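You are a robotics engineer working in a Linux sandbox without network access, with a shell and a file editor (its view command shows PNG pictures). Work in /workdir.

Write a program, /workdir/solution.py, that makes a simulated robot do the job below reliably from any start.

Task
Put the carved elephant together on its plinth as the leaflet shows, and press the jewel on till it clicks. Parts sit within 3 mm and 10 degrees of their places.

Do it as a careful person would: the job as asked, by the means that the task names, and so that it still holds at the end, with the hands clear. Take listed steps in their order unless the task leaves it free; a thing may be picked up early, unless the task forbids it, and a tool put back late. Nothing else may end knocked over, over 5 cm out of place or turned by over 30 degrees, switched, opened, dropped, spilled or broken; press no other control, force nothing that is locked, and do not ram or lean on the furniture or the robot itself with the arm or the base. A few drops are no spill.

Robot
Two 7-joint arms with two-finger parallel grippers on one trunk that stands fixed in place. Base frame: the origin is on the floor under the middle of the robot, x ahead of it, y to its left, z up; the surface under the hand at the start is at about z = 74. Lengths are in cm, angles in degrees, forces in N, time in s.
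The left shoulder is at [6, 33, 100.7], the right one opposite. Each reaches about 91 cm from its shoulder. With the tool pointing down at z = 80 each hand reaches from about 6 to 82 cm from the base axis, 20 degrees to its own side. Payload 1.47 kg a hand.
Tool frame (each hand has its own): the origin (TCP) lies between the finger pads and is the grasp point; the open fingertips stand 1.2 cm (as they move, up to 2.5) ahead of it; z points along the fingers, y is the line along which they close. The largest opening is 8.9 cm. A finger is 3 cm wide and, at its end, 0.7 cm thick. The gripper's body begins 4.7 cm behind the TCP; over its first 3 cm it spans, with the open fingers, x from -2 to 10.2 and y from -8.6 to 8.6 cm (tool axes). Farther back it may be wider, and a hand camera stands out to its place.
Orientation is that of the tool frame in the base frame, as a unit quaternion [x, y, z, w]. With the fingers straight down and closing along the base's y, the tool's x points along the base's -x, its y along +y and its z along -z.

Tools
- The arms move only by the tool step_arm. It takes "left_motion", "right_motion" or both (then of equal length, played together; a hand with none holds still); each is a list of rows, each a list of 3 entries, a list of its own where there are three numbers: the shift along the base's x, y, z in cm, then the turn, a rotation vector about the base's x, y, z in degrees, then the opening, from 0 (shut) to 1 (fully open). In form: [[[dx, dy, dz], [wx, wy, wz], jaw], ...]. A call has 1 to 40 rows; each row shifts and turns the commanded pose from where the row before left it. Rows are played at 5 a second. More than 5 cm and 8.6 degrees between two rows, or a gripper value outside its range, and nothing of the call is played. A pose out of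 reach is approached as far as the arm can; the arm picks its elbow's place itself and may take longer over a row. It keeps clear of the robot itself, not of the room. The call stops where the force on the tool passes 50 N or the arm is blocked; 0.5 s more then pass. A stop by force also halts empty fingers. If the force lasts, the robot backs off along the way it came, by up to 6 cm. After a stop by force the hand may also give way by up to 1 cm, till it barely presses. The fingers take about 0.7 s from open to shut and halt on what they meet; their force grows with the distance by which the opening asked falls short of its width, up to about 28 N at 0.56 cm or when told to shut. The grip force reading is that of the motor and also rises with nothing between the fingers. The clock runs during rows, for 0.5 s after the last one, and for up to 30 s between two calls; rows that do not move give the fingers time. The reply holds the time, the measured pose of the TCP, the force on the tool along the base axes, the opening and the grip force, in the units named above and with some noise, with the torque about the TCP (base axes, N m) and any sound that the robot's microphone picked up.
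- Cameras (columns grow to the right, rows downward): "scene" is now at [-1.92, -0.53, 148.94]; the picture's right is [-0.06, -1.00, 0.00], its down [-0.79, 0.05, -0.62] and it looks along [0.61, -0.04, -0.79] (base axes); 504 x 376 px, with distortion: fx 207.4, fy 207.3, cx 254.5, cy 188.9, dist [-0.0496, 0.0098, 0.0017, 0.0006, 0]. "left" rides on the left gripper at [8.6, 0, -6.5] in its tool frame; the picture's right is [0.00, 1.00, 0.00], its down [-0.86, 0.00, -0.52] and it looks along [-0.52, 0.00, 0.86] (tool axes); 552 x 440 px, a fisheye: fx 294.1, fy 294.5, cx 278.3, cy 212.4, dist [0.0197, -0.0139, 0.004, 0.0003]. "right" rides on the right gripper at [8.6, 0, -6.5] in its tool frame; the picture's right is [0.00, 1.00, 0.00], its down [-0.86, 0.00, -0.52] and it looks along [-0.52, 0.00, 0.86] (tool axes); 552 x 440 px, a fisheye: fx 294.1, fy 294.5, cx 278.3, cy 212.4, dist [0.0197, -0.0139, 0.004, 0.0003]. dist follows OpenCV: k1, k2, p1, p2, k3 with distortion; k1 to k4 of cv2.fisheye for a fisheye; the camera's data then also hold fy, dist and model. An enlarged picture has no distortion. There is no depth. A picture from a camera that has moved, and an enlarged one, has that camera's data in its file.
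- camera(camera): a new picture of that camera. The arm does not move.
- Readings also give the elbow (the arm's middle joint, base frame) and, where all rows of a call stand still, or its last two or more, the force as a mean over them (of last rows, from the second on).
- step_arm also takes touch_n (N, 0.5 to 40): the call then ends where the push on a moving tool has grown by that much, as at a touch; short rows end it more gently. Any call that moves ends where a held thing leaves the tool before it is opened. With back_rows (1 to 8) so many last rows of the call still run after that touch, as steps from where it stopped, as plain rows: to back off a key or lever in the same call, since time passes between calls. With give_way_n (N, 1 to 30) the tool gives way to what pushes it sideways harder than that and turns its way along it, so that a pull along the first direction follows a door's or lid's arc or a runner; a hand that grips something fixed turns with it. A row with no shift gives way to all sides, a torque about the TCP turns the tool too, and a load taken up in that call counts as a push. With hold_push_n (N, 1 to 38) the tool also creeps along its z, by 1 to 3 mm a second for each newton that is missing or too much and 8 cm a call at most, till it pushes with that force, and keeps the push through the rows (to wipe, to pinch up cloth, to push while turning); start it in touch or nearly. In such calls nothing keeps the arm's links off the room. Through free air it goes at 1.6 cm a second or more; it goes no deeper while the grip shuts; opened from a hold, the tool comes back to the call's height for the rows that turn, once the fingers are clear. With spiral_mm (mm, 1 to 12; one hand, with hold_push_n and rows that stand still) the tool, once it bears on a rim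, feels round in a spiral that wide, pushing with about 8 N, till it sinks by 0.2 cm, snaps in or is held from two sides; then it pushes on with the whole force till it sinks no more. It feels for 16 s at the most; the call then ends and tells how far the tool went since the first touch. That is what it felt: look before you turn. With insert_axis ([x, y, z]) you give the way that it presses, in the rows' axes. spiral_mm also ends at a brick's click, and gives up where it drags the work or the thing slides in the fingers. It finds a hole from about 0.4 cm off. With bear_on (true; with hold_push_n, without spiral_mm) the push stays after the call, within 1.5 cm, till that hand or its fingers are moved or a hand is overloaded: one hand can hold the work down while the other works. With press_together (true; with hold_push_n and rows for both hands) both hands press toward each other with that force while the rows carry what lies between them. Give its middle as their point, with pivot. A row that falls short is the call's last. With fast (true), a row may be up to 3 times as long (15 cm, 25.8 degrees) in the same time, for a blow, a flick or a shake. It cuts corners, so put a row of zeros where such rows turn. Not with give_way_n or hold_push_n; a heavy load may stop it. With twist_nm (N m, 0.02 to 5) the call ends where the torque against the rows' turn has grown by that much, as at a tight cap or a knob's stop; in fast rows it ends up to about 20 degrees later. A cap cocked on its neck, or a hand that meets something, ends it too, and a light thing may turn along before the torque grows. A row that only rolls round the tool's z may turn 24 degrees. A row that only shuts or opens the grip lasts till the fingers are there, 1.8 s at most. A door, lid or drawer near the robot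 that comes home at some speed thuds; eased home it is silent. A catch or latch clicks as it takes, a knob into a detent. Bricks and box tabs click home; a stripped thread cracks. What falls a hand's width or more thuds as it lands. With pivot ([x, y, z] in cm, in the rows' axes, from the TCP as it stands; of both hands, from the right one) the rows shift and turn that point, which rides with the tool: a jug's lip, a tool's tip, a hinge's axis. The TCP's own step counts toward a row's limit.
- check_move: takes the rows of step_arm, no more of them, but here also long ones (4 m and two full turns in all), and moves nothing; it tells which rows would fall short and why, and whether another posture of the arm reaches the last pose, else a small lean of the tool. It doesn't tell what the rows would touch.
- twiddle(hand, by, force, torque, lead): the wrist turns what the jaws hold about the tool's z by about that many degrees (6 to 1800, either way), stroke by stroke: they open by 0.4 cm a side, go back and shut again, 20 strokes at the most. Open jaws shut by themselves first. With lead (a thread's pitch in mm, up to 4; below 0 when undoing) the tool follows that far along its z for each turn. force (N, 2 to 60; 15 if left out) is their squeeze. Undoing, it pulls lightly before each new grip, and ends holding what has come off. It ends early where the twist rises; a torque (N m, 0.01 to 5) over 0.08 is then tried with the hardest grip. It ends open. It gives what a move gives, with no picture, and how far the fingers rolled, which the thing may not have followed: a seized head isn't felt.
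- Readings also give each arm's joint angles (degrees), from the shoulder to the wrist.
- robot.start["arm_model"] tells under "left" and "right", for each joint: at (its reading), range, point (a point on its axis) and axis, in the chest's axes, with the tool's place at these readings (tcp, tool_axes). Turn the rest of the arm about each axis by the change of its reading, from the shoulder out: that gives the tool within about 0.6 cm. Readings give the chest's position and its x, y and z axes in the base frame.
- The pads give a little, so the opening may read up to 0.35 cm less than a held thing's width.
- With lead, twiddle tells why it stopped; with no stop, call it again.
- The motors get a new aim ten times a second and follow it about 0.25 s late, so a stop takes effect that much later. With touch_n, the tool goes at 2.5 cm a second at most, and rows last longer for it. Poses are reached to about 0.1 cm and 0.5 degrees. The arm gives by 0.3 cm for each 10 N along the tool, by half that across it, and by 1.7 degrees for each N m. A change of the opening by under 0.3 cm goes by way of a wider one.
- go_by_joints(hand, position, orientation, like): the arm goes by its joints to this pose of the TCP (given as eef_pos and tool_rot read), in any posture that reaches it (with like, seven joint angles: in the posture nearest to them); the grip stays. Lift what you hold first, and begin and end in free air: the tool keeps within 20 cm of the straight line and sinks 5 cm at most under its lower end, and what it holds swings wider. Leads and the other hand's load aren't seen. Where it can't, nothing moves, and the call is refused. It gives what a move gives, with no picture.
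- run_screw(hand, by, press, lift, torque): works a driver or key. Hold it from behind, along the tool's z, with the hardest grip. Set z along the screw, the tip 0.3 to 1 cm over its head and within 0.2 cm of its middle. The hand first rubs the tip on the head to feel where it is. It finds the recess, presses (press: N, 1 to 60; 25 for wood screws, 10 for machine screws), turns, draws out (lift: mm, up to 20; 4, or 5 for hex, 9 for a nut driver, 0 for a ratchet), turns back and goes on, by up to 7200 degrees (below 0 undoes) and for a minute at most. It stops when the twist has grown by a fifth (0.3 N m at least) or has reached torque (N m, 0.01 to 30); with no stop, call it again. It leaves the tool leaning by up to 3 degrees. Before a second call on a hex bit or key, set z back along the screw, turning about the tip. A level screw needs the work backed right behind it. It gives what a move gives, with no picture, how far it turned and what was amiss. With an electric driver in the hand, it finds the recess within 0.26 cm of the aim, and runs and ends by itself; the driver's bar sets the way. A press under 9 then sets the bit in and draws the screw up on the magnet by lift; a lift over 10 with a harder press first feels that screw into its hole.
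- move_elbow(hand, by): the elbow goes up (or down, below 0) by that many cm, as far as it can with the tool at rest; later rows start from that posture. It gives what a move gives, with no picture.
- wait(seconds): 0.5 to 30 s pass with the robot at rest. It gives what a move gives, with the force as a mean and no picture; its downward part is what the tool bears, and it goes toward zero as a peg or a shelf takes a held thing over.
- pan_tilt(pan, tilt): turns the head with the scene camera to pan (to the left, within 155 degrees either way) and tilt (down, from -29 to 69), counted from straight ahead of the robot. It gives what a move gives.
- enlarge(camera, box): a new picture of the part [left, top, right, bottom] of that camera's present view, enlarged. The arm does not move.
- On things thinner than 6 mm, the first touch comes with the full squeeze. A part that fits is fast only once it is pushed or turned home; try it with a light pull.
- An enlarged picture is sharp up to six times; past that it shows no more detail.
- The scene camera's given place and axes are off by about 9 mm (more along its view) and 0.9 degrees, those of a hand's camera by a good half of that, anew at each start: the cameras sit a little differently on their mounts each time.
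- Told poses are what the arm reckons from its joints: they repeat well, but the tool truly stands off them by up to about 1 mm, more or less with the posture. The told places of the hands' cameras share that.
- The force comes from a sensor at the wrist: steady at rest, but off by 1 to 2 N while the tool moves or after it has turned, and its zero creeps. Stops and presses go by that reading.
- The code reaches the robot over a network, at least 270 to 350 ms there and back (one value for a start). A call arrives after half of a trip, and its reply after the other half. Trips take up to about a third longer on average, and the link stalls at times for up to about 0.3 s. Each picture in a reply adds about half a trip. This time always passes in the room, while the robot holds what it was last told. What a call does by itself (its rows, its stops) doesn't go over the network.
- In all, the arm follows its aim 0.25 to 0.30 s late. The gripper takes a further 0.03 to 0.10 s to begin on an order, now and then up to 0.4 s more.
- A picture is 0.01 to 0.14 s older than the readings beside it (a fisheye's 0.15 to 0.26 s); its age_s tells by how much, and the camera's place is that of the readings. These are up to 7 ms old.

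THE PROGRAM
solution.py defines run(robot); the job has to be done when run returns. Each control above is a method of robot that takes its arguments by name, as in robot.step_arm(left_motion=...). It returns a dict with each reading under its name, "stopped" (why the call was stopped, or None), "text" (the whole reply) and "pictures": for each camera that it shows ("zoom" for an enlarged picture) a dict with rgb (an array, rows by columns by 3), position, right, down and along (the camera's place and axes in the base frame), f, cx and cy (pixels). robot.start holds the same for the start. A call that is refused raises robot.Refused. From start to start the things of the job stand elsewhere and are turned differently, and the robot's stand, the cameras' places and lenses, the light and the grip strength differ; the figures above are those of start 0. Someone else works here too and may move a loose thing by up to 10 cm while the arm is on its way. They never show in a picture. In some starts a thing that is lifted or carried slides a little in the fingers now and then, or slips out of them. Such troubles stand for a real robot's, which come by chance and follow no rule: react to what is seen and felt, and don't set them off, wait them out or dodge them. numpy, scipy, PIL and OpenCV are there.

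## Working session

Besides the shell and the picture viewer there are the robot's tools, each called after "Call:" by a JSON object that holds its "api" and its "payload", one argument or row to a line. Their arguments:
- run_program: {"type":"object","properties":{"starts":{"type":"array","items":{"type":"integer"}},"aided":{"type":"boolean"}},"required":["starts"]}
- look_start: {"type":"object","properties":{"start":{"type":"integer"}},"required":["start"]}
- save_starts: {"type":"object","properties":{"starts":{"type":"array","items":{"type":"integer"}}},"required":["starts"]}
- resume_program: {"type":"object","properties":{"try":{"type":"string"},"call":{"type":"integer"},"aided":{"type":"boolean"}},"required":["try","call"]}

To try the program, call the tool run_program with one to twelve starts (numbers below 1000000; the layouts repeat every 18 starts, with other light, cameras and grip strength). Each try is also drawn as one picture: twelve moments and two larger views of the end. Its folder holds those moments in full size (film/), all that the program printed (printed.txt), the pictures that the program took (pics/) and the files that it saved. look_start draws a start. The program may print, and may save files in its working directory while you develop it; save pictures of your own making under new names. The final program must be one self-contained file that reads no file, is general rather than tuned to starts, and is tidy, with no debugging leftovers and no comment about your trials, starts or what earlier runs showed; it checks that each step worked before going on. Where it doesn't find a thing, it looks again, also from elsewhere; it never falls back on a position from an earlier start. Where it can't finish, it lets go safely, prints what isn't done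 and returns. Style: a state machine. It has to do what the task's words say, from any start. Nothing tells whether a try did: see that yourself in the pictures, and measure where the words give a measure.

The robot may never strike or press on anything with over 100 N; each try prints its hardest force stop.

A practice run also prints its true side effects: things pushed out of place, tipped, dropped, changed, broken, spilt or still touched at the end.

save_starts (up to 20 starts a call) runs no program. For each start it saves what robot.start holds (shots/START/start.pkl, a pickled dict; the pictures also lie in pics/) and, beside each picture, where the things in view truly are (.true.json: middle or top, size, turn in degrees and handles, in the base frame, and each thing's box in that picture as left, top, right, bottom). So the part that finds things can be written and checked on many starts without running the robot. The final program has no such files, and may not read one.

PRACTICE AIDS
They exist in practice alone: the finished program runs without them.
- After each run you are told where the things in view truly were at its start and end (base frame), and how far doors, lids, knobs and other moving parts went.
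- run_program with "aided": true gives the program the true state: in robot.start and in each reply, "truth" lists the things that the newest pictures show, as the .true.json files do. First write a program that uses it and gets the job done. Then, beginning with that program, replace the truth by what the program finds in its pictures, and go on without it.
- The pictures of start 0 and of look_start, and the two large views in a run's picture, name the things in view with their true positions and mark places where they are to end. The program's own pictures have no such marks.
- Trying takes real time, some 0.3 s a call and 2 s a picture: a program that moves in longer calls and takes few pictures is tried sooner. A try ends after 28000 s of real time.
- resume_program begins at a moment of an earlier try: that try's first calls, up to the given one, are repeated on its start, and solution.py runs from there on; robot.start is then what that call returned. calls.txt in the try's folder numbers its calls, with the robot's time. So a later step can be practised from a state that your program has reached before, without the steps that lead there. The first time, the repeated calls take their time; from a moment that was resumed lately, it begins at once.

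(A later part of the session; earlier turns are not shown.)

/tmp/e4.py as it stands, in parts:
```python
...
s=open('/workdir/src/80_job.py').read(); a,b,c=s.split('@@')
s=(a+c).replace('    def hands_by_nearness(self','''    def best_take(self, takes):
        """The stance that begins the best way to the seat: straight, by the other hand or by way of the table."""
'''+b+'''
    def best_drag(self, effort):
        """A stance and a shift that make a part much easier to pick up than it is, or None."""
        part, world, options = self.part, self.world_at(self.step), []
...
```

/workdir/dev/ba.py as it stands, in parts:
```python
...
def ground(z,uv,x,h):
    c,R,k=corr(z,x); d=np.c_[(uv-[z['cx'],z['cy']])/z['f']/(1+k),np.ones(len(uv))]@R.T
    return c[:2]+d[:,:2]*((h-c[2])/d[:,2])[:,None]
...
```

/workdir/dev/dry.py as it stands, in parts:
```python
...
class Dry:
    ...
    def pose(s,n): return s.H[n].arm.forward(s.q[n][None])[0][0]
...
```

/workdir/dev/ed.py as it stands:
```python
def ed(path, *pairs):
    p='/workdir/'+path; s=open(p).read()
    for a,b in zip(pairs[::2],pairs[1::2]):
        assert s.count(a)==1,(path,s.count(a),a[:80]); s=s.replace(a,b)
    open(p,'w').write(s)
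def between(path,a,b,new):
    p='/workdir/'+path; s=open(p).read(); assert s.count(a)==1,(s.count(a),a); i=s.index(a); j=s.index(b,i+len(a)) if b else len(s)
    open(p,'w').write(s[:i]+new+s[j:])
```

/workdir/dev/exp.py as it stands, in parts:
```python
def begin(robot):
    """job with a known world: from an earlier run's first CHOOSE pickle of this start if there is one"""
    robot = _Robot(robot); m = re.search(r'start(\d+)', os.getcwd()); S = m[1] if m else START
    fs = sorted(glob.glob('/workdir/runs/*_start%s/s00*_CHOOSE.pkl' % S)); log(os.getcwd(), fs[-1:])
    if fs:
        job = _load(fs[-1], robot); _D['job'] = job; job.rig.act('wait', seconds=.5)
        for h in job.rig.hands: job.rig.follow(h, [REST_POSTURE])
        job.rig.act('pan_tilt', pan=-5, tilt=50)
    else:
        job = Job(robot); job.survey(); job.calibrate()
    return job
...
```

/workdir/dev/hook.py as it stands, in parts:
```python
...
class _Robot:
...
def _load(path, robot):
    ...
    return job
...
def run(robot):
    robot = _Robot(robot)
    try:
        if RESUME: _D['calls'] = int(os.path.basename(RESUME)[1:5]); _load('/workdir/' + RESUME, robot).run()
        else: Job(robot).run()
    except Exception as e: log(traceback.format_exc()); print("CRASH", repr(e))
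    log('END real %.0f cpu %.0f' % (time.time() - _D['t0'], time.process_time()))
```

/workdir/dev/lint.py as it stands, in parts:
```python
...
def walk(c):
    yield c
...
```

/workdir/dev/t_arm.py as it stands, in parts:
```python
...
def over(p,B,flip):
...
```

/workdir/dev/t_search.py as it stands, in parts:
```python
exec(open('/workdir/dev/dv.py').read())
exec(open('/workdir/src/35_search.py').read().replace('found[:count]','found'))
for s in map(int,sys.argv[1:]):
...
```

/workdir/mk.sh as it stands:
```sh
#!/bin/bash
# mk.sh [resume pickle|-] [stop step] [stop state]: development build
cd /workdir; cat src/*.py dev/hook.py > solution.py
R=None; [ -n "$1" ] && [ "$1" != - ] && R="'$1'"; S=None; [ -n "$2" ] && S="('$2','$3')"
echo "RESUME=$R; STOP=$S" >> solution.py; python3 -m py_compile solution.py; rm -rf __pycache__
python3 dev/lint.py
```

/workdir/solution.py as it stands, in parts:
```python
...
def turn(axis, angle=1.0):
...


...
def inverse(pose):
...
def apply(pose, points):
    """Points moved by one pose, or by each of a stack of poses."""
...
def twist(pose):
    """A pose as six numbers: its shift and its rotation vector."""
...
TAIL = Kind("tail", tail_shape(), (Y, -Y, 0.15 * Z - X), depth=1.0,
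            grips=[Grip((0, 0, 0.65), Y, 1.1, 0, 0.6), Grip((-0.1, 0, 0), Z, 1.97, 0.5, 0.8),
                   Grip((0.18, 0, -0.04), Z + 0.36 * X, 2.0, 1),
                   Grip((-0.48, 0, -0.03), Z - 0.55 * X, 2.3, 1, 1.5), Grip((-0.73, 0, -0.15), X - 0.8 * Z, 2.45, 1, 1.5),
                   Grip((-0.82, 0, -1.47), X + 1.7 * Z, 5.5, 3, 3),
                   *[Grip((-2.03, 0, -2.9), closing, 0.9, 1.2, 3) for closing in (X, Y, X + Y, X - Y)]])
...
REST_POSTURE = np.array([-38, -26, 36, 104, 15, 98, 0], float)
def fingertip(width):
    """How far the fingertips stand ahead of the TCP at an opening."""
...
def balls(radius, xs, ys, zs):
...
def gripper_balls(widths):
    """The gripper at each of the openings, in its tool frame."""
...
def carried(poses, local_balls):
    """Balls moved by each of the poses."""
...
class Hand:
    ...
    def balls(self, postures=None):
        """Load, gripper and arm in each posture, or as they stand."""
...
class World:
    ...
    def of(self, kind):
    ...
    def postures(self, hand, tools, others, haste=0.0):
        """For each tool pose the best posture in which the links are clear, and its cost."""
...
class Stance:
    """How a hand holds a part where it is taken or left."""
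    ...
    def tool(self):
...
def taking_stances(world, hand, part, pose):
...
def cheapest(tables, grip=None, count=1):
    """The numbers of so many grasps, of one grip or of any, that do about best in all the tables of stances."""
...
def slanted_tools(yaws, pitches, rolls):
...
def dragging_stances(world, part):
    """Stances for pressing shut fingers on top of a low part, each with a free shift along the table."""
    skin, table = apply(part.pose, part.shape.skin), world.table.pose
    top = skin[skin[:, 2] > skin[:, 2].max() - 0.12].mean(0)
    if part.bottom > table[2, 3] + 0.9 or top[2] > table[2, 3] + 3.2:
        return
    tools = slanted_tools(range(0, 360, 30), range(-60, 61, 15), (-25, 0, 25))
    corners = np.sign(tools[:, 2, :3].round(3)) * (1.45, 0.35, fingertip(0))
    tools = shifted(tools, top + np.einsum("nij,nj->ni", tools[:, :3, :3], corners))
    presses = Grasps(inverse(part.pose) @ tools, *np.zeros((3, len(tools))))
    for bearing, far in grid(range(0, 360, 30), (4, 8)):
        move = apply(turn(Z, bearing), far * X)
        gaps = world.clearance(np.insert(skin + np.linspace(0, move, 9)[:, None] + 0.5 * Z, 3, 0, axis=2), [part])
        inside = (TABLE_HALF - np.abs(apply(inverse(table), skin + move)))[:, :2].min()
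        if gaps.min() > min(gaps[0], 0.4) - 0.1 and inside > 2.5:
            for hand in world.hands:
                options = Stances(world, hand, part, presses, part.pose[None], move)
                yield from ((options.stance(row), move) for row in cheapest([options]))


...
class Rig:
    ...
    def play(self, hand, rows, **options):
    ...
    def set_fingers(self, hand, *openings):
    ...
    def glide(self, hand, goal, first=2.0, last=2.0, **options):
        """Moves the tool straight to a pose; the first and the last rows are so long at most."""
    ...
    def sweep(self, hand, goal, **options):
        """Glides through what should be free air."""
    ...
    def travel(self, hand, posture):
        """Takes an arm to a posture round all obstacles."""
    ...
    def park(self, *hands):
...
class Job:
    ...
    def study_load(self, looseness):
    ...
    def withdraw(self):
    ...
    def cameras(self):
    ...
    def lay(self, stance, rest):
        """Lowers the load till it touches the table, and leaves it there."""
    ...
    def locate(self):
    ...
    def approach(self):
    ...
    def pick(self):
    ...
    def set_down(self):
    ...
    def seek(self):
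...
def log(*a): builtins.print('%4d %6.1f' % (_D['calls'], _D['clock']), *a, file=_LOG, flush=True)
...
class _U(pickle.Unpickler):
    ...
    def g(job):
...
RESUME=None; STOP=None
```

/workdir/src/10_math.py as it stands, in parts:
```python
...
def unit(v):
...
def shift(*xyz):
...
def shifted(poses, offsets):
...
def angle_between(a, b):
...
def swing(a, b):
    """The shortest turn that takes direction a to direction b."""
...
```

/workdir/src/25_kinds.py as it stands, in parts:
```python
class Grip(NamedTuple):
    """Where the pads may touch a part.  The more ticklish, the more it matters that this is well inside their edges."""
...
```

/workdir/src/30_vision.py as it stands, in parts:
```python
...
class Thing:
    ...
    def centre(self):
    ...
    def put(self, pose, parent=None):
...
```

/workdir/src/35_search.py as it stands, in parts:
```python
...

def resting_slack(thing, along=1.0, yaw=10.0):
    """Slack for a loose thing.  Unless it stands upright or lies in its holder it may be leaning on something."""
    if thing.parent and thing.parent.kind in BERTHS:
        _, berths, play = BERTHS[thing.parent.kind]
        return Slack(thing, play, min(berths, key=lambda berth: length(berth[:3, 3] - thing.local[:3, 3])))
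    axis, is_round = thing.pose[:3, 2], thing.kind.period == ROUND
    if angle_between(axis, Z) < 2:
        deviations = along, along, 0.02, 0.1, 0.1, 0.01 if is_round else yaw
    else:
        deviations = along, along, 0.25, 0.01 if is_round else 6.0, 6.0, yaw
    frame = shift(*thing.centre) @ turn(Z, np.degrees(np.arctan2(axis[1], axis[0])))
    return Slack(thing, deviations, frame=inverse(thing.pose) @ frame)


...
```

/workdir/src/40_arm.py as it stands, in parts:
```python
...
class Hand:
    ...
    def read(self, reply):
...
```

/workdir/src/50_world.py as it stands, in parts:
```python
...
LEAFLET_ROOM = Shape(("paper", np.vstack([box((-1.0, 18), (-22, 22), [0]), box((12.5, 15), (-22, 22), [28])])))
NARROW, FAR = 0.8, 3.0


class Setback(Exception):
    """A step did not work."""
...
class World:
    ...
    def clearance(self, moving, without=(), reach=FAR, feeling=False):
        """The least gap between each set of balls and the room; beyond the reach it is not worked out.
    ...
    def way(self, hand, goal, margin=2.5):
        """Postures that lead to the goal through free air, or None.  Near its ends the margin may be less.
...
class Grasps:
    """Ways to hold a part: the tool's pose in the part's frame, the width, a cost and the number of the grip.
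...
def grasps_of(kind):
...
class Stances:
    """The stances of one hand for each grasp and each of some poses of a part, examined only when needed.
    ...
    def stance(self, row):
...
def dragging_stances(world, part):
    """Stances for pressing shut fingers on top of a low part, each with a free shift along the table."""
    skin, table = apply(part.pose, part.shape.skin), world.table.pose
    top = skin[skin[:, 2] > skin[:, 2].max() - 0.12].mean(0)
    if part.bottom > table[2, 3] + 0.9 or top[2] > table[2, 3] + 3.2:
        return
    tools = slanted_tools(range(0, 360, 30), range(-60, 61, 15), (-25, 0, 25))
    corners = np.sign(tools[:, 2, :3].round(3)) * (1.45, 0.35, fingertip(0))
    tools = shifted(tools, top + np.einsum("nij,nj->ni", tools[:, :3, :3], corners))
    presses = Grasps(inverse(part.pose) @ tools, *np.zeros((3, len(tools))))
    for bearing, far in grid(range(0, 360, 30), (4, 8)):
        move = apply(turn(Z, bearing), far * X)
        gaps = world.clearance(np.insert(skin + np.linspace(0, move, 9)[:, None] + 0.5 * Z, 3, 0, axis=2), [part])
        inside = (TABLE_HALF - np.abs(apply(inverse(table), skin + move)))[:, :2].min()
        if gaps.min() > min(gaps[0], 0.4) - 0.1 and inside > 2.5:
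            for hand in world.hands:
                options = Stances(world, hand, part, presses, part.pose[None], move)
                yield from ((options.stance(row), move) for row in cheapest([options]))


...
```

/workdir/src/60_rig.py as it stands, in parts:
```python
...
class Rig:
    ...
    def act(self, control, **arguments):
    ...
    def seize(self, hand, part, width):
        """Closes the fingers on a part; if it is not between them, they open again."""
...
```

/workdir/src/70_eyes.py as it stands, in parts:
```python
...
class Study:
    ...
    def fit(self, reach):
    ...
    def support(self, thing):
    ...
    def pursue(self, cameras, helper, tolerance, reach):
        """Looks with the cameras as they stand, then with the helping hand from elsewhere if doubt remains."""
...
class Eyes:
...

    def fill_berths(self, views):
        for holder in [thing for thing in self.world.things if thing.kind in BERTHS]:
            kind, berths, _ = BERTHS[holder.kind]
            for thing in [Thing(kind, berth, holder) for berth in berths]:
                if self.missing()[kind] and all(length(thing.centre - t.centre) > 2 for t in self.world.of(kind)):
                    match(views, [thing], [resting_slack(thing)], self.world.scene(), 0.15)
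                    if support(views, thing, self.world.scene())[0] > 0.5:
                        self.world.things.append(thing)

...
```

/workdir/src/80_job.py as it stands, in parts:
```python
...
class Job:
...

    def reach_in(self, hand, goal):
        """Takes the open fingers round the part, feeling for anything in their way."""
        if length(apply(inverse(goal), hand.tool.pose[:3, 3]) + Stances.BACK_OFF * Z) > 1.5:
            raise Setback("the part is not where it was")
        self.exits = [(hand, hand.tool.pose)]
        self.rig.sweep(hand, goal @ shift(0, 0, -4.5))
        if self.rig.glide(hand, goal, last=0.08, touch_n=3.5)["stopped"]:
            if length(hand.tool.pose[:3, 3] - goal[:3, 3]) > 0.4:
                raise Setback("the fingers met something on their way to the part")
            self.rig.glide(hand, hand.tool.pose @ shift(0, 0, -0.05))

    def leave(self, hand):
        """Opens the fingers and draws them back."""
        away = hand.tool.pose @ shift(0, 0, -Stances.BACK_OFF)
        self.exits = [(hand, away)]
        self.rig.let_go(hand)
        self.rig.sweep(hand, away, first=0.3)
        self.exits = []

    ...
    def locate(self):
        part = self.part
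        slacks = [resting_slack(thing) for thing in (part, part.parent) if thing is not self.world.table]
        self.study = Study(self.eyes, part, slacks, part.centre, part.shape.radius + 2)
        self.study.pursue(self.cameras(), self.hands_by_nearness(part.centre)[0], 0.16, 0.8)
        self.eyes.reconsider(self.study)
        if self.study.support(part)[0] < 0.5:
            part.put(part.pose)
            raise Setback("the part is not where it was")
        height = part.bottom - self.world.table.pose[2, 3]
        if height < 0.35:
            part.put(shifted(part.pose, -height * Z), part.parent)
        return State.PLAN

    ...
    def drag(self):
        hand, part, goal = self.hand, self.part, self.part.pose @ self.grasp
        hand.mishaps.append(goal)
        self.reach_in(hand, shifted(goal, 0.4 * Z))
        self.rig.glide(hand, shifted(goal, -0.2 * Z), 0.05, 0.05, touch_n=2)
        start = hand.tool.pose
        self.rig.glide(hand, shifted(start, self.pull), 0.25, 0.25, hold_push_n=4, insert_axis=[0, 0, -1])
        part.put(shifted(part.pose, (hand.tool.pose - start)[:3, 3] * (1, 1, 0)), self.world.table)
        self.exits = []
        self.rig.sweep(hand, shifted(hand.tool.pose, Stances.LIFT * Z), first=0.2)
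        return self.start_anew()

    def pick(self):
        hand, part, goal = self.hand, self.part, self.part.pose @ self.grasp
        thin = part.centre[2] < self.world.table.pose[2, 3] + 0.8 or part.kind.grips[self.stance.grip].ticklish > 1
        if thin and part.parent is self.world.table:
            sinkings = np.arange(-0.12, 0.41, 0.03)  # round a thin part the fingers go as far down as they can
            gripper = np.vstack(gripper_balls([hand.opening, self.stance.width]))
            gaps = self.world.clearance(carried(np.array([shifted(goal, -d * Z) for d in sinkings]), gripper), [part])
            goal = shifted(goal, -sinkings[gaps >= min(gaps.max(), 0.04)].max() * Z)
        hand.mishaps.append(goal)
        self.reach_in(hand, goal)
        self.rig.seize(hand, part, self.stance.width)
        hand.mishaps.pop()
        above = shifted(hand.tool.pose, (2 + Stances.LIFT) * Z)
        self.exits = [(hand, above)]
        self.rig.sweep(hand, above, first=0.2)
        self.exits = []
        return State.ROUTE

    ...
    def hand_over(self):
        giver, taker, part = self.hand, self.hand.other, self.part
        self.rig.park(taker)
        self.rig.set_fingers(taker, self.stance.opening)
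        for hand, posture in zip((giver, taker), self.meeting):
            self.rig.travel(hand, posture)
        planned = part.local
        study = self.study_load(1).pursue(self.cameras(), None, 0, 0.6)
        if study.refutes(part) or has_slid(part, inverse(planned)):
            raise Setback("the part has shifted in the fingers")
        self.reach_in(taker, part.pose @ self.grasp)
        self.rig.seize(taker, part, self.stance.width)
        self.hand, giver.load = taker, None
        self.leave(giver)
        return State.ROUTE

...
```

```bash
cd /workdir && export OMP_NUM_THREADS=1 OPENBLAS_NUM_THREADS=1; grep -n -A22 "^def run" dev/hook.py | cut -c1-200; grep -n "truth" dev/hook.py | cut -c1-220; cat > v/e.py <<'E'
exec(open('/workdir/dev/ed.py').read())
ed('src/80_job.py','''        height = part.bottom - self.world.table.pose[2, 3]
        if height < 0.35:
            part.put(shifted(part.pose, -height * Z), part.parent)
''','''        self.eyes.ground(self.study)
''','''        self.rig.seize(hand, part, self.stance.width)
        hand.mishaps.pop()
''','''        hand.mishaps.pop()
        self.take_hold(hand)
''','''        self.rig.seize(taker, part, self.stance.width)
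''','''        self.take_hold(taker)
''','''    def leave(self, hand):''','''    def take_hold(self, hand):
        """Closes the fingers as planned.  A grip that fails is less trusted from then on."""
        try:
            self.rig.seize(hand, self.part, self.stance.width)
        except Setback:
            grasps = grasps_of(self.part.kind)
            grasps.costs[grasps.grips == self.stance.grip] += 1.2
            raise

    def leave(self, hand):''')
ed('src/70_eyes.py','''    def fill_berths(''','''    def ground(self, study):
        """A part that is seen about on the table is on it, and a thin one that lies about flat lies so exactly."""
        part, table = study.subject, self.world.table.pose[2, 3]
        if part.bottom < table + 0.35:
            down = min((part.pose[:3, :3] @ unit(rest) for rest in part.kind.rests), key=lambda v: v[2])
            flat = angle_between(down, -Z) < 9 and part.centre[2] < table + THIN
            if flat:
                part.put(shift(*part.centre) @ swing(down, -Z) @ shifted(part.pose, -part.centre), part.parent)
            part.put(shifted(part.pose, (table - part.bottom) * Z), part.parent)
            study.slacks[0] = resting_slack(part, flat=flat)
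            study.fit(0.3)

    def fill_berths(''')
ed('src/35_search.py','yaw=10.0):','yaw=10.0, flat=False):','Unless it stands upright or lies in its holder it may be leaning on something.','Unless it is upright, flat or in its holder it may be leaning on something.',
'''0.01 if is_round else yaw
''','''0.01 if is_round else yaw
    elif flat:
        deviations = along, along, 0.02, 0.1, 0.1, yaw
''')
ed('src/80_job.py','self.world.table.pose[2, 3] + 0.8 or','self.world.table.pose[2, 3] + THIN or')
ed('src/50_world.py','NARROW, FAR = 0.8, 3.0\n','NARROW, FAR = 0.8, 3.0\nTHIN = 0.9\n')
ed('dev/exp.py','''    robot = _Robot(robot); m =''','''    if RESUME:
        robot = _Robot(robot); job = _load('/workdir/' + RESUME, robot); _D['job'] = job; job.rig.act('wait', seconds=.5); return job
    robot = _Robot(robot); m =''')
E
python3 v/e.py && ./mk.sh -; grep -n -A8 "def tusk_shape" src/20_models.py
```

```text
96:def run(robot):
97-    robot = _Robot(robot)
98-    try:
99-        if RESUME: _D['calls'] = int(os.path.basename(RESUME)[1:5]); _load('/workdir/' + RESUME, robot).run()
100-        else: Job(robot).run()
101-    except Exception as e: log(traceback.format_exc()); print("CRASH", repr(e))
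102-    log('END real %.0f cpu %.0f' % (time.time() - _D['t0'], time.process_time()))
7:_LOG = open('log.txt', 'w'); _D = dict(calls=0, clock=0.0, pic=0, truth={}, job=None, t0=time.time())
19:            if r.get('truth'): _D['truth'] = r['truth']
39:    c = [x for x in _D['truth'] or [] if x['name'].endswith(t.kind.name)]
77:def tusk_shape():
78-    return Shape(
79-        ("ivory", lathe((0, 0.43), (1.19, 0.42), (2.33, 0.36), (3.36, 0.25), (4.18, 0.07))),
80-        ("pale", lathe((-1.10, 0.19), (-0.90, 0.30), (0, 0.30))))
81-
82-
83-def ear_shape():
84-    half, crown, pit, chin, cheek = 0.24, (1.42, 1.47), (0.91, 0), (1.24, -0.21), (1.49, -0.96)
85-    return Shape(
```

```bash
cd /workdir && export OMP_NUM_THREADS=1 OPENBLAS_NUM_THREADS=1; cat > v/e.py <<'E'
exec(open('/workdir/dev/ed.py').read())
between('src/70_eyes.py','    def ground(','    def fill_berths(','''    def ground(self, study):
        """A part that is seen about on the table is on it, and a thin one that lies about flat lies so exactly."""
        part, table = study.subject, self.world.table.pose[2, 3]
        down = min((part.pose[:3, :3] @ unit(rest) for rest in part.kind.rests), key=lambda v: v[2])
        flat = angle_between(down, -Z) < 9 and part.centre[2] < table + THIN
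        if flat:
            part.put(shift(*part.centre) @ swing(down, -Z) @ shifted(part.pose, -part.centre), part.parent)
        if flat or part.bottom < table + 0.35:
            part.put(shifted(part.pose, (table - part.bottom) * Z), part.parent)
        if flat:
            study.slacks[0] = resting_slack(part, flat=True)
            study.fit(0.3)

''')
E
python3 v/e.py; ls runs/028_start64/s07[12]*; cat > v/x1.py <<'E'

def tr():
    x=[x for x in _D['truth'] if 'tail' in x['name']]
    return x and (np.array(x[0]['centre']),x[0]['yaw'],x[0]['tilt'])
def relocate(job):
    for k in range(3):
        try:
            job.locate(); return
        except Setback as e:
            job.withdraw(); job.seek(); job.part=job.world.of(TAIL)[0]
def experiment(job):
    rig,w=job.rig,job.world; h=job.hand=rig.hands[1]; R=np.random.default_rng(1); home=job.part.centre.copy()
    for pitch,roll,dwell,force in ((30,25,0,4),(30,25,4,4),(30,-25,4,4),(30,0,0,4),(30,0,4,4),(0,25,4,4),(45,0,4,4),(-30,0,4,4),(30,25,4,7),(30,-25,4,7),(0,0,4,4)):
        relocate(job); part=job.part
        skin=apply(part.pose,part.shape.skin); top=skin[skin[:,2]>skin[:,2].max()-.12].mean(0)
        tools=slanted_tools([-90],[-pitch],[roll]); corners=np.sign(tools[:,2,:3].round(3))*(1.45,.35,fingertip(0))
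        goal=shifted(tools,top+np.einsum("nij,nj->ni",tools[:,:3,:3],corners))[0]
        q,c=w.postures(h,shifted(goal,4*Z)[None],h.other.balls(REST_POSTURE[None])[0])
        if np.isinf(c[0]): log('RES unreachable',pitch,roll); continue
        rig.set_fingers(h,0); rig.park(h.other); rig.travel(h,q[0]); rig.glide(h,shifted(goal,.4*Z),last=.2); a=tr()
        rig.glide(h,shifted(goal,-.2*Z),.05,.05,touch_n=2); s=h.tool.pose; sign=1 if part.centre[1]<home[1]+1 else -1
        rig.play(h,[(np.zeros(6),0)]*dwell+[(np.r_[0,.25*sign,0,0,0,0],0)]*14,hold_push_n=force,insert_axis=[0,0,-1]); d=(h.tool.pose-s)[:3,3]; F=h.force
        rig.glide(h,shifted(h.tool.pose,5*Z),first=.2); rig.robot.camera(camera='right'); b=tr()
        log('RES drag',pitch,roll,dwell,force,'top',apply(inverse(part.pose),top),'touch',(s-goal)[2,3].round(2),d,F,b and b[0]-a[0],b and b[1]-a[1])
        if b: part.put(shift(*(b[0]-a[0]))@shift(*part.centre)@turn(Z,b[1]-a[1])@shifted(part.pose,-part.centre),w.table)
    G=grasps_of(TAIL); base=G.costs.copy(); names=[(g.width,tuple(np.round(g.closing,1))) for g in TAIL.grips]
    for grip in [6]*7+[3]*3+[4]*2+[2]*2:
        try:
            relocate(job); part=job.part
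            T={x:taking_stances(w,x,part,part.pose) for x in rig.hands}
            S=sorted([T[x].stance(r) for x in T for r in cheapest([T[x]],grip,10)],key=lambda s:s.cost)[:12]
            job.stance=s=S[R.integers(len(S))]; job.hand=h=s.hand; job.pull=None; job.grasp=inverse(part.pose)@s.tool
            job.approach(); part.put(shifted(part.pose,np.r_[R.uniform(-.12,.12,2),0]),w.table); job.pick(); planned=part.local
            st=job.study_load(1).pursue(job.cameras(),h.other,0.09,0.7)
            log('RES pick',names[grip],'c%.1f'%s.cost,apply(s.grasp,[0,0,fingertip(s.width)]),'w',h.width,'slid',twist(part.local@inverse(planned)),st.support(part))
            rest=s.part_pose; job.lay(Stance(h,rest,inverse(planned),h.width,h.posture),rest)
        except Setback as e:
            log('RES FAIL',names[grip],apply(s.grasp,[0,0,fingertip(s.width)]),e); job.withdraw()
            if job.hand.load: job.set_down()
        G.costs[:]=base
E
./mk.sh runs/028_start64/s0720_PLAN.pkl; cat dev/exp.py v/x1.py >> solution.py
```

```text
runs/028_start64/s0713_CHOOSE.pkl
runs/028_start64/s0713_LOCATE.pkl
runs/028_start64/s0719_PLAN.pkl
```

```bash
cd /workdir; ./mk.sh runs/028_start64/s0719_PLAN.pkl; cat dev/exp.py v/x1.py >> solution.py
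```

```text
(no output)
```

Call:
{"api": "resume_program", "payload": {
  "try": "028_start64",
  "call": 719,
  "aided": true
}}

```text
start 64: the program ran to its end; ended at 1689 s after 152 calls; force stops 0; side effects: none; picture: runs/029_start64/film.png
truly, at the start (base frame, cm): oval plinth middle [68.1, -1.1, 74.9], turned 96.0 degrees; elephant leg middle [83.8, 24.6, 77.2], turned 174.0 degrees; elephant leg middle [43.4, -1.0, 77.2], turned 162.0 degrees; elephant leg middle [72.8, 25.4, 75.2], turned -89.0 degrees; elephant leg middle [72.4, 17.3, 77.2], turned 70.0 degrees; elephant body middle [53.6, 31.5, 77.9], turned 69.0 degrees; elephant head middle [70.0, -18.2, 77.0], turned -64.0 degrees; elephant ear middle [55.6, -18.6, 78.1], turned 104.0 degrees; elephant ear middle [57.1, -25.0, 78.1], turned 104.0 degrees; elephant tail middle [63.9, -32.3, 75.1], turned -12.0 degrees; wooden tusk middle [79.7, -36.7, 75.7], turned -67.0 degrees; wooden tusk middle [84.3, -34.8, 75.7], turned -67.0 degrees; saddle middle [46.4, 13.8, 76.2], turned 68.0 degrees; lotus cup middle [54.5, 4.2, 75.5], turned -125.0 degrees; flame jewel middle [45.1, -29.5, 75.7], turned 133.0 degrees; ear holder middle [57.1, -25.0, 76.6], turned -76.0 degrees
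truly, at the end (base frame, cm): oval plinth middle [68.1, -1.1, 74.9], turned 96.0 degrees; elephant leg middle [66.3, 1.6, 78.0], turned -179.0 degrees; elephant leg middle [69.9, -4.0, 78.0], turned -163.0 degrees; elephant leg middle [69.3, 2.0, 78.0], turned -6.0 degrees; elephant leg middle [66.9, -4.3, 78.0], turned 106.0 degrees; elephant body middle [67.9, 0.7, 84.3], turned 96.0 degrees; elephant head middle [67.1, 8.7, 85.6], turned 96.0 degrees; elephant ear middle [64.9, 6.1, 85.8], turned 97.0 degrees; elephant ear middle [69.7, 6.6, 85.8], turned -85.0 degrees; elephant tail middle [50.2, -7.4, 74.5], turned -61.0 degrees; wooden tusk middle [69.3, 10.8, 83.7], turned -26.0 degrees; wooden tusk middle [64.4, 10.3, 83.7], turned -143.0 degrees; saddle middle [68.2, -1.3, 85.1], turned 97.0 degrees; lotus cup middle [54.5, 4.2, 75.5], turned -125.0 degrees; flame jewel middle [45.1, -29.5, 75.7], turned 133.0 degrees; ear holder middle [57.1, -25.0, 76.6], turned -76.0 degrees
CRASH AttributeError("'NoneType' object has no attribute 'parent'")
```

```bash
cd /workdir; grep RES runs/029_start64/log.txt | sed -E 's/ +/ /g' | cut -c1-200; tail -22 runs/029_start64/log.txt | cut -c1-170
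```

```text
 13 1418.5 RES drag 30 25 0 4 top [ 0.12 -0.54 0.59] touch -0.05 [ 0.07 3.37 -0.01] [ 0.7 -2. 4.2] [0.1 3.3 0. ] 0.0
 23 1437.0 RES drag 30 25 4 4 top [ 0.12 -0.54 0.59] touch -0.03 [ 0.03 -3.31 -0.04] [-0.3 1.6 3.9] [-0.1 -3.6 0. ] -1.0
 33 1456.4 RES drag 30 -25 4 4 top [ 0.12 -0.54 0.59] touch -0.02 [ 0.12 3.31 -1.11] [-1.2 -4.2 7.1] [0.2 0.1 0. ] 2.0
 46 1481.1 RES drag 30 0 0 4 top [ 0.12 -0.54 0.59] touch -0.06 [-0.03 3.55 -1.06] [-0.3 -0.1 0. ] [0.2 0.9 0. ] 4.0
 58 1504.8 RES drag 30 0 4 4 top [ 0.12 -0.54 0.59] touch -0.07 [ 0.16 3.33 -1.09] [-1. -3.7 6.4] [ 0. -0.2 0. ] -11.0
 70 1529.1 RES drag 0 25 4 4 top [ 0.12 -0.54 0.59] touch -0.05 [ 0.1 3.45 -0.04] [ 0. -1.8 4.5] [0.2 3.4 0. ] 0.0
 86 1557.8 RES drag 45 0 4 4 top [ 0.12 -0.54 0.59] touch -0.06 [-0.01 -3.34 0.02] [-0.1 2.1 4.1] [ 0. -3.5 0. ] -1.0
 98 1581.7 RES drag -30 0 4 4 top [ 0.12 -0.54 0.59] touch -0.07 [ 0.12 3.41 -0.01] [-0.9 -1.9 4.2] [0.1 3.3 0. ] 0.0
 111 1606.6 RES drag 30 25 4 7 top [ 0.12 -0.54 0.59] touch -0.06 [ 0.05 -3.18 -0.03] [-0.4 3. 6.9] [-0.1 -3.6 0. ] 0.0
 121 1626.2 RES drag 30 -25 4 7 top [ 0.12 -0.54 0.59] touch -0.01 [ 0.13 3.34 -1.12] [-0.1 -3.9 6.7] [-2.2 -3.6 0. ] -152.0
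 133 1651.6 RES drag 0 0 4 4 top [ 0.12 -0.54 0.59] touch -0.09 [ 0.12 3.43 -0.03] [-0.2 -1.6 3.3] [0. 3.4 0. ] 1.0
 151 1685.9 RES FAIL (0.9, (np.float64(1.0), np.float64(0.0), np.float64(0.0))) [-2.03 0.41 -3.5 ] the tail slipped out of the fingers
 152 1688.8 LOCATE tail (real 1287 cpu 14)
 152 1688.8 Traceback (most recent call last):
  File "solution.py", line 2748, in run
    try: experiment(begin(robot))
         ~~~~~~~~~~^^^^^^^^^^^^^^
  File "solution.py", line 2778, in experiment
    relocate(job); part=job.part
    ~~~~~~~~^^^^^
  File "solution.py", line 2757, in relocate
    job.locate(); return
    ~~~~~~~~~~^^
  File "solution.py", line 2711, in g
    r = f(job)
  File "solution.py", line 2362, in locate
    slacks = [resting_slack(thing) for thing in (part, part.parent) if thing is not self.world.table]
              ~~~~~~~~~~~~~^^^^^^^
  File "solution.py", line 818, in resting_slack
    if thing.parent and thing.parent.kind in BERTHS:
       ^^^^^^^^^^^^
AttributeError: 'NoneType' object has no attribute 'parent'

 152 1688.8 !! CRASH AttributeError("'NoneType' object has no attribute 'parent'")
```

```bash
cd /workdir; awk '$1>=140 && $1<=152' runs/029_start64/log.txt | sed -E 's/ +/ /g; s/ q \[[^]]*\]//' | cut -c1-190 | head -16
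```

```text
 140 1661.8 step l [ 41.14 25.16 115.87] F [0.2, -0.3, -0.1] w 1.77 rows 1 
 141 1663.5 go_b r [ 53.53 -21.16 99.06] F [0.2, 0.0, 0.0] w 0.0 dq 0 
 142 1665.4 go_b r [ 41.12 -25.12 115.78] F [0.2, -0.3, 0.0] w 0.0 dq 2 
 143 1668.2 go_b l [47.81 -7.37 83.72] F [-0.5, -0.3, 0.0] w 1.77 dq 0 
 145 1669.5 fit tail ['s', 'l', 'r', 'r', 'l'] moved [ 0.02 0. -0.03 0.02 -0.18 -0.01] doubt 0.062 sup [0.86 1. ] true-est [ 0.09 0.04 -0.1 ] yaw -63.0/-64 tilt 90
 145 1669.5 PICK tail (real 1275 cpu 14)
 146 1671.8 step l [47.89 -7.44 81.18] F [0.3, -0.5, 0.0] w 1.77 rows 2 
 147 1675.7 step l [47.94 -7.49 76.77] F [-0.2, -0.1, -0.1] w 1.77 rows 15 {'touch_n': 3.5} 
 148 1677.0 step l [48.01 -7.64 77.07] F [-0.1, -0.2, 3.8] w 0.47 rows 1 
 149 1682.9 step l [48.02 -7.62 77.07] F [-0.3, 0.0, 3.7] w 0.47 rows 1 
 150 1684.8 step l [47.92 -7.47 77.49] F [0.2, 0.0, 0.6] w 0.0 rows 10 stopped in row 5 (left hand): the held thing left the tool; the commanded pose is now the measured one
 151 1685.9 step l [47.93 -7.47 77.51] F [0.0, 0.1, 0.0] w 0.0 rows 1 
 151 1685.9 RES FAIL (0.9, (np.float64(1.0), np.float64(0.0), np.float64(0.0))) [-2.03 0.41 -3.5 ] the tail slipped out of the fingers
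 152 1688.8 step l [47.94 -7.65 84.16] F [0.2, -0.1, -0.1] w 0.0 rows 10 
 152 1688.8 LOCATE tail (real 1287 cpu 14)
 152 1688.8 Traceback (most recent call last):
```

```bash
cd /workdir && cat > v/e.py <<'E'
exec(open('/workdir/dev/ed.py').read())
between('src/80_job.py','        thin = part.centre[2]','        hand.mishaps.append(goal)\n        self.reach_in(hand, goal)','''        ease = 0.05 + max(0, fingertip(self.stance.width) - fingertip(hand.opening))
        if part.centre[2] < self.world.table.pose[2, 3] + THIN:  # round a thin part the fingers go down till they touch
            sinkings = np.arange(0, 0.61, 0.03)
            grippers = carried(np.array([shifted(goal, -d * Z) for d in sinkings]), gripper_balls([hand.opening])[0])
            goal = shifted(goal, -sinkings[self.world.clearance(grippers, [part], feeling=True) > -0.15].max(initial=0) * Z)
''')
ed('src/80_job.py','''        self.reach_in(hand, goal)
        hand.mishaps.pop()''','''        self.reach_in(hand, goal, ease)
        hand.mishaps.pop()''','def reach_in(self, hand, goal):','def reach_in(self, hand, goal, ease=0.05):',
'feeling for anything in their way."""','feeling for anything in their way and easing off from it."""','shift(0, 0, -0.05))','shift(0, 0, -ease))',
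'''        part.put(shifted(part.pose, (hand.tool.pose - start)[:3, 3] * (1, 1, 0)), self.world.table)
        self.exits = []
        self.rig.sweep(hand, shifted(hand.tool.pose, Stances.LIFT * Z), first=0.2)
''','''        moved, self.exits = (hand.tool.pose - start)[:3, 3], []
        self.rig.sweep(hand, shifted(hand.tool.pose, Stances.LIFT * Z), first=0.2)
        if moved[2] < -0.4:
            part.put(part.pose)
            raise Setback("the fingers slid off the part")
        part.put(shifted(part.pose, moved * (1, 1, 0)), self.world.table)
''')
between('src/50_world.py','    tools = shifted(tools, top + np.einsum','    for bearing','''    tools = shifted(tools, top + np.einsum("nij,nj->ni", tools[:, :3, :3], corners))
''')
ed('src/50_world.py','''            for hand in world.hands:
                options = Stances(world, hand, part, presses''','''            presses = Grasps(inverse(part.pose) @ shifted(tools, -0.2 * unit(move)), *np.zeros((3, len(tools))))
            for hand in world.hands:
                options = Stances(world, hand, part, presses''','''each with a free shift along the table."""''','''each with a free shift along the table.

    They press behind the middle, or the part would tip over.
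    """''')
ed('v/x1.py','''def relocate(job):
''','''def relocate(job):
    if job.part.parent is None: job.seek(); job.part=job.world.of(TAIL)[0]
''','((30,25,0,4),(30,25,4,4),(30,-25,4,4),(30,0,0,4),(30,0,4,4),(0,25,4,4),(45,0,4,4),(-30,0,4,4),(30,25,4,7),(30,-25,4,7),(0,0,4,4))','((30,-25,0,4),(30,-25,0,4),(30,0,0,4),(30,0,0,4),(45,0,0,4),(45,-25,0,4),(30,-25,0,4),(30,25,0,4))',
'''top=skin[skin[:,2]>skin[:,2].max()-.12].mean(0)''','''top=skin[skin[:,2]>skin[:,2].max()-.12]; top=(top.max(0)+top.min(0))/2; sign=1 if part.centre[1]<home[1]+1 else -1; top=top-.2*sign*Y''')
E
python3 v/e.py; ./mk.sh runs/028_start64/s0719_PLAN.pkl; cat dev/exp.py v/x1.py >> solution.py; grep -n -A14 "def skin" src/*.py
```

```text
src/10_math.py:163:    def skin(self):
src/10_math.py-164-        """Points spread over the surface."""
src/10_math.py-165-        weights = np.array([w for w in grid(*[range(7)] * 3) if w.sum() == 6]) / 6
src/10_math.py-166-        points = np.vstack([(weights @ h.points[h.simplices]).reshape(-1, 3) for h in self.hulls])
src/10_math.py-167-        points = points[np.argsort(-length(points - self.centre))]
src/10_math.py-168-        cells = np.round(points / (0.25 + 0.1 * self.radius))
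src/10_math.py-169-        return points[np.unique(cells, axis=0, return_index=True)[1]]
src/10_math.py-170-
src/10_math.py-171-    def distance(self, points, reach):
src/10_math.py-172-        """Signed distance of the points, never too large; infinite beyond their reach."""
src/10_math.py-173-        result = np.full(len(points), np.inf)
src/10_math.py-174-        rows = np.flatnonzero(box_distance(points, self.lows.min(0), self.highs.max(0)) < reach)
src/10_math.py-175-        points, reach = np.float32(points[rows]), np.broadcast_to(reach, len(result))[rows]
src/10_math.py-176-        for low, high, planes in zip(self.lows, self.highs, self.planes):
src/10_math.py-177-            outside = box_distance(points, low, high)
```

```bash
cd /workdir && cat > v/e.py <<'E'
exec(open('/workdir/dev/ed.py').read())
ed('src/50_world.py','''    top = skin[skin[:, 2] > skin[:, 2].max() - 0.12].mean(0)
''','''    points = apply(part.pose, part.shape.points)
    top = points[points[:, 2] > points[:, 2].max() - 0.05].mean(0)
''')
ed('v/x1.py','skin=apply(part.pose,part.shape.skin); top=skin[skin[:,2]>skin[:,2].max()-.12]; top=(top.max(0)+top.min(0))/2','skin=apply(part.pose,part.shape.points); top=skin[skin[:,2]>skin[:,2].max()-.05].mean(0)')
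E
python3 v/e.py; ./mk.sh runs/028_start64/s0719_PLAN.pkl; cat dev/exp.py v/x1.py >> solution.py
```

```text
(no output)
```

Call:
{"api": "resume_program", "payload": {
  "try": "028_start64",
  "call": 719,
  "aided": true
}}

```text
start 64: the program ran to its end; ended at 2189 s after 438 calls; force stops 0; side effects: none; picture: runs/030_start64/film.png
truly, at the start (base frame, cm): oval plinth middle [68.1, -1.1, 74.9], turned 96.0 degrees; elephant leg middle [83.8, 24.6, 77.2], turned 174.0 degrees; elephant leg middle [43.4, -1.0, 77.2], turned 162.0 degrees; elephant leg middle [72.8, 25.4, 75.2], turned -89.0 degrees; elephant leg middle [72.4, 17.3, 77.2], turned 70.0 degrees; elephant body middle [53.6, 31.5, 77.9], turned 69.0 degrees; elephant head middle [70.0, -18.2, 77.0], turned -64.0 degrees; elephant ear middle [55.6, -18.6, 78.1], turned 104.0 degrees; elephant ear middle [57.1, -25.0, 78.1], turned 104.0 degrees; elephant tail middle [63.9, -32.3, 75.1], turned -12.0 degrees; wooden tusk middle [79.7, -36.7, 75.7], turned -67.0 degrees; wooden tusk middle [84.3, -34.8, 75.7], turned -67.0 degrees; saddle middle [46.4, 13.8, 76.2], turned 68.0 degrees; lotus cup middle [54.5, 4.2, 75.5], turned -125.0 degrees; flame jewel middle [45.1, -29.5, 75.7], turned 133.0 degrees; ear holder middle [57.1, -25.0, 76.6], turned -76.0 degrees
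truly, at the end (base frame, cm): oval plinth middle [68.1, -1.1, 74.9], turned 96.0 degrees; elephant leg middle [66.3, 1.6, 78.0], turned -179.0 degrees; elephant leg middle [69.9, -4.0, 78.0], turned -163.0 degrees; elephant leg middle [66.9, -4.3, 78.0], turned 106.0 degrees; elephant body middle [67.9, 0.7, 84.3], turned 96.0 degrees; elephant head middle [67.1, 8.7, 85.6], turned 96.0 degrees; elephant ear middle [64.9, 6.1, 85.8], turned 97.0 degrees; elephant ear middle [69.7, 6.6, 85.8], turned -85.0 degrees; elephant tail middle [51.7, -8.7, 74.5], turned 124.0 degrees; wooden tusk middle [69.3, 10.8, 83.7], turned -26.0 degrees; wooden tusk middle [64.4, 10.3, 83.7], turned -143.0 degrees; saddle middle [68.2, -1.3, 85.1], turned 97.0 degrees; lotus cup middle [54.5, 4.2, 75.5], turned -125.0 degrees; flame jewel middle [45.1, -29.5, 75.7], turned 133.0 degrees; ear holder middle [57.1, -25.0, 76.6], turned -76.0 degrees; leg holder middle [64.7, 23.7, 75.0], turned -87.0 degrees
```

```bash
cd /workdir; grep RES runs/030_start64/log.txt | sed -E 's/np.float64//g; s/ +/ /g' | cut -c1-200; tail -2 runs/030_start64/log.txt | cut -c1-170
```

```text
 13 1418.8 RES drag 30 -25 0 4 top [-0.2 -0.54 0.46] touch -0.03 [ 0.09 3.39 -0.03] [-0.2 -2.3 4.6] [0. 3.3 0. ] 0.0
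 26 1444.5 RES drag 30 -25 0 4 top [ 0.2 -0.54 0.43] touch -0.04 [-0.04 -3.19 -0.03] [-0.1 2.4 4.6] [ 0.1 -3.4 0. ] 0.0
 38 1468.2 RES drag 30 0 0 4 top [-0.2 -0.54 0.47] touch -0.09 [0.09 3.41 0. ] [ 0.1 -1.9 4.9] [0. 3.3 0. ] 0.0
 50 1491.4 RES drag 30 0 0 4 top [ 0.2 -0.54 0.43] touch -0.07 [ 0.06 -3.35 -0.01] [0.3 1.6 3.8] [ 0.1 -3.4 0. ] 1.0
 63 1515.3 RES drag 45 0 0 4 top [-0.2 -0.54 0.47] touch -0.04 [ 0.08 3.42 -0.02] [ 0. -1.8 4.6] [0. 3.2 0. ] 0.0
 75 1539.1 RES drag 45 -25 0 4 top [ 0.2 -0.54 0.42] touch -0.01 [ 0. -3.32 -0.03] [-0.7 1.4 3.8] [ 0. -3.6 0. ] 0.0
 85 1557.1 RES drag 30 -25 0 4 top [-0.2 -0.54 0.47] touch -0.03 [ 0.12 3.37 -0.03] [ 0.6 -2. 4.2] [0. 3.5 0. ] 0.0
 99 1582.7 RES drag 30 25 0 4 top [ 0.2 -0.54 0.42] touch -0.05 [ 0.05 -3.35 -0.04] [0.1 1.7 4.1] [ 0.1 -3.6 0. ] 0.0
 116 1607.9 RES pick (0.9, ((1.0), (0.0), (0.0))) c5.1 [-2.03 0.41 -3.5 ] w 0.93 slid [ 0.07 -0.05 0.03 -4.09 0.58 -8.54] ((0.9349965342077738), (0.9937106918238994))
 141 1653.7 RES pick (0.9, ((1.0), (0.0), (0.0))) c5.4 [-2.03 0.14 -3.97] w 0.81 slid [-0.22 0.9 0.18 25.33 3.08 1.84] ((0.7662944851586203), (0.9076923076923077))
 171 1707.7 RES pick (0.9, ((1.0), (0.0), (0.0))) c6.5 [-2.03 0.3 -2.9 ] w 0.93 slid [ 0.1 -0.13 0.14 -3.58 1.05 -1.98] ((0.8780164234222547), (0.9937888198757764))
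 197 1753.6 RES pick (0.9, ((1.0), (0.0), (0.0))) c5.5 [-2.03 0.14 -3.97] w 0.81 slid [ 0.06 0.81 0.25 22.23 -0.81 3.64] ((0.774249088900411), (0.8736842105263158))
 227 1810.0 RES pick (0.9, ((1.0), (0.0), (0.0))) c6.5 [-2.03 0.3 -2.9 ] w 0.93 slid [ 0.01 -0.16 0.11 -4.64 0.77 -2.62] ((0.902658452416508), (0.9936305732484076))
 250 1850.6 RES pick (0.9, ((1.0), (0.0), (0.0))) c5.9 [-2.03 0.14 -3.97] w 0.81 slid [-0.17 -0.08 0.23 -3.93 0.29 -4.68] ((0.4258156817287985), (0.9655172413793104))
 271 1888.7 RES pick (0.9, ((1.0), (0.0), (0.0))) c5.0 [-2.03 0.41 -2.9 ] w 0.93 slid [ 0.1 -0.01 0.11 -0.07 -2.8 -1.55] ((0.8700402316503074), (0.8))
 292 1922.7 RES pick (2.3, ((-0.6), (0.0), (1.0))) c3.2 [0.4 0.39 0.46] w 2.29 slid [ 0.17 0.01 -0.16 1.35 -3.88 -0.23] ((0.8336178200633783), (0.9946808510638298))
 308 1949.3 RES pick (2.3, ((-0.6), (0.0), (1.0))) c2.9 [-0.47 0.41 -0.03] w 2.29 slid [ 0.26 0.03 -0.1 1.07 -3.93 -0.51] ((0.857876567844639), (0.994535519125683))
 329 1987.9 RES pick (2.3, ((-0.6), (0.0), (1.0))) c3.3 [0.4 0.39 0.46] w 2.29 slid [-0.28 -0.26 -0.23 -7.42 8.87 1.17] ((0.8965573993610901), (0.8466257668711656))
 355 2033.2 RES pick (2.45, ((1.0), (0.0), (-0.8))) c3.2 [-1.39 0.25 -0.97] w 2.39 slid [ 0.03 0.15 -0.02 2.18 -2.99 0.25] ((0.8924723264626171), (0.9836956521739131))
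 379 2078.3 RES pick (2.45, ((1.0), (0.0), (-0.8))) c3.4 [-0.08 0.3 0.66] w 2.39 slid [-0.18 -0.08 -0.12 -4.83 3.32 0.46] ((0.9042206335242678), (0.9570552147239264))
 403 2119.3 RES pick (2.0, ((0.4), (0.0), (1.0))) c3.3 [ 1.34 0.31 -0.46] w 2.01 slid [-0.19 0.12 -0.19 1.77 3.47 0.57] ((0.944782445399734), (0.7382198952879581))
 432 2171.9 RES pick (2.0, ((0.4), (0.0), (1.0))) c3.3 [ 1.33 0.2 -0.45] w 2.01 slid [-0.06 0.11 -0.21 0.98 3.21 2.23] ((0.9544968931279255), (0.7435897435897436))
 437 2186.5     step r [49.62 -7.59 76.75] F [0.1, -0.2, -0.3] w 2.88 q [ 15  25  14 122  -3  33 -77] rows 3  
 438 2189.1     step r [49.73 -8.13 83.72] F [-0.1, -0.4, -0.3] w 2.88 q [ 12  16  16 120   0  43 -79] rows 8  
```

```bash
cd /workdir && export OMP_NUM_THREADS=1 OPENBLAS_NUM_THREADS=1; cat > v/e.py <<'E'
exec(open('/workdir/dev/ed.py').read())
between('src/25_kinds.py','            grips=[Grip((0, 0, 0.65), Y','CUP = Kind','''            grips=[Grip((0, 0, 0.65), Y, 1.1, 0, 0.8), Grip((-2.05, 0, -2.6), X, 0.92, 0.3, 1.5),
                   Grip((-0.1, 0, 0), Z, 1.97, 0.5, 0.8), Grip((0.18, 0, -0.04), Z + 0.36 * X, 2.0, 1),
                   Grip((-0.48, 0, -0.03), Z - 0.55 * X, 2.3, 1, 1.2), Grip((-0.73, 0, -0.15), X - 0.8 * Z, 2.4, 1, 1.2),
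                   Grip((-0.82, 0, -1.47), X + 1.7 * Z, 5.5, 3, 3),
                   *[Grip((-2.03, 0, -2.9), closing, 0.82, 1.2, 3) for closing in (Y, X + Y, X - Y)]])
''')
E
python3 v/e.py; ./mk.sh -; (python3 dev/dry.py "028_start56/s0613_CHOOSE" "028_start64/s0713_CHOOSE" "028_start63/s0622_CHOOSE" "028_start55/s0774_CHOOSE" | grep sim &  python3 dev/dry.py "028_start68/s0651_CHOOSE" "028_start59/s00*_CHOOSE" | grep sim; wait) | cut -c1-300; grep -h "stance" v/dry_56.txt v/dry_64.txt v/dry_68.txt | cut -c14-100 | uniq
```

```text
028_start56/s0613_CHOOSE sim 186 calls 194 pics 98 cpu 34 HO ['tail'] DR [] SD [] {'The elephant is together and the jewel has clicked.': 1} costs ['4.2']
028_start64/s0713_CHOOSE sim 196 calls 198 pics 97 cpu 47 HO ['tail'] DR [] SD [] {'The elephant is together and the jewel has clicked.': 1} costs []
028_start63/s0622_CHOOSE sim 276 calls 281 pics 136 cpu 66 HO ['right ear', 'tail'] DR [] SD [] {'The elephant is together and the jewel has clicked.': 1} costs ['4.1']
028_start55/s0774_CHOOSE sim 27 calls 14 pics 4 cpu 10 HO [] DR ['tail'] SD [] {'Not done: tail, cup, jewel': 1} costs []
028_start68/s0651_CHOOSE sim 226 calls 224 pics 109 cpu 39 HO ['tail'] DR ['tail'] SD [] {'The elephant is together and the jewel has clicked.': 1} costs ['4.6']
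028_start59/s00*_CHOOSE sim 786 calls 750 pics 352 cpu 217 HO ['right tusk', 'tail'] DR [] SD ['tail', 'left tusk'] {'The elephant is together and the jewel has clicked.': 1} costs ['6.9']
 stance right cost 2.6 tilt 0 tip [-2.05 -0.41 -3.6 ] dir [ 0. -1.  0.] q [ -29.    4. 
 stance left cost 4.2 tilt 15 tip [-1.21  0.    0.77] dir [-0.26  0.   -0.97] q [ 36.  
 stance left cost 1.7 tilt 15 tip [-1.21  0.    0.77] dir [-0.26 -0.   -0.97] q [ 36.  
 stance right cost 0.6 tilt 0 tip [0.  0.  0.6] dir [ 0.  0. -1.] q [ 36.  -3.  -8. 161
 stance right cost 0.3 tilt 0 tip [-0.  -0.   0.6] dir [-0. -0. -1.] q [ 15.  18.  14. 
 stance right cost 1.3 tilt 0 tip [0.  0.  0.8] dir [ 0.  0. -1.] q [   6.  -10.   -5. 
 stance right cost 0.3 tilt 0 tip [-0.  -0.   0.8] dir [ 0. -0. -1.] q [ 26.  16.   2. 
 stance left cost 2.5 tilt 0 tip [-2.05  0.41 -3.2 ] dir [-0.  1. -0.] q [40. 45.  2. 8
 stance right cost 3.6 tilt 0 tip [-1.   -0.    0.35] dir [ 0.  0. -1.] q [ 20.  49.   
 stance right cost 2.0 tilt 0 tip [-1.    0.    0.35] dir [-0.  0. -1.] q [ 20.  49.   
 stance left cost 0.6 tilt 15 tip [-0.06 -0.22  0.63] dir [-0.07 -0.25 -0.97] q [ 17.  
 stance left cost 0.3 tilt 15 tip [-0.06 -0.22  0.63] dir [-0.07 -0.25 -0.97] q [ 23.  
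 stance right cost 1.2 tilt 15 tip [0.73 0.   0.98] dir [ 0.26  0.   -0.97] q [ -2.   8
 stance right cost 0.6 tilt 15 tip [ 0.19 -0.71  0.98] dir [ 0.07 -0.25 -0.97] q [31. 3
 stance right cost 0.8 tilt 50 tip [1.13 1.67 0.33] dir [ 0.75 -0.64 -0.18] q [ 15.  62
 stance right cost 2.7 tilt 0 tip [-2.05 -0.41 -2.6 ] dir [ 0. -1.  0.] q [-0. 44. -7. 
 stance left cost 4.6 tilt 30 tip [-1.14  0.    1.08] dir [-0.5   0.   -0.87] q [ 21.  
 stance left cost 2.2 tilt 30 tip [-1.14  0.    1.08] dir [-0.5  -0.   -0.87] q [ 21.  
 stance left cost 0.6 tilt 15 tip [0.23 0.06 0.63] dir [ 0.25  0.07 -0.97] q [ 30.  20.
 stance left cost 0.3 tilt 15 tip [ 0.06 -0.23  0.63] dir [ 0.07 -0.25 -0.97] q [ 27.  
 stance right cost 0.8 tilt 0 tip [0.  0.  0.8] dir [ 0.  0. -1.] q [ 18.   8.   3. 145
 stance right cost 0.3 tilt 0 tip [-0.   0.   0.8] dir [-0.  0. -1.] q [16. 34. 12. 77.
```

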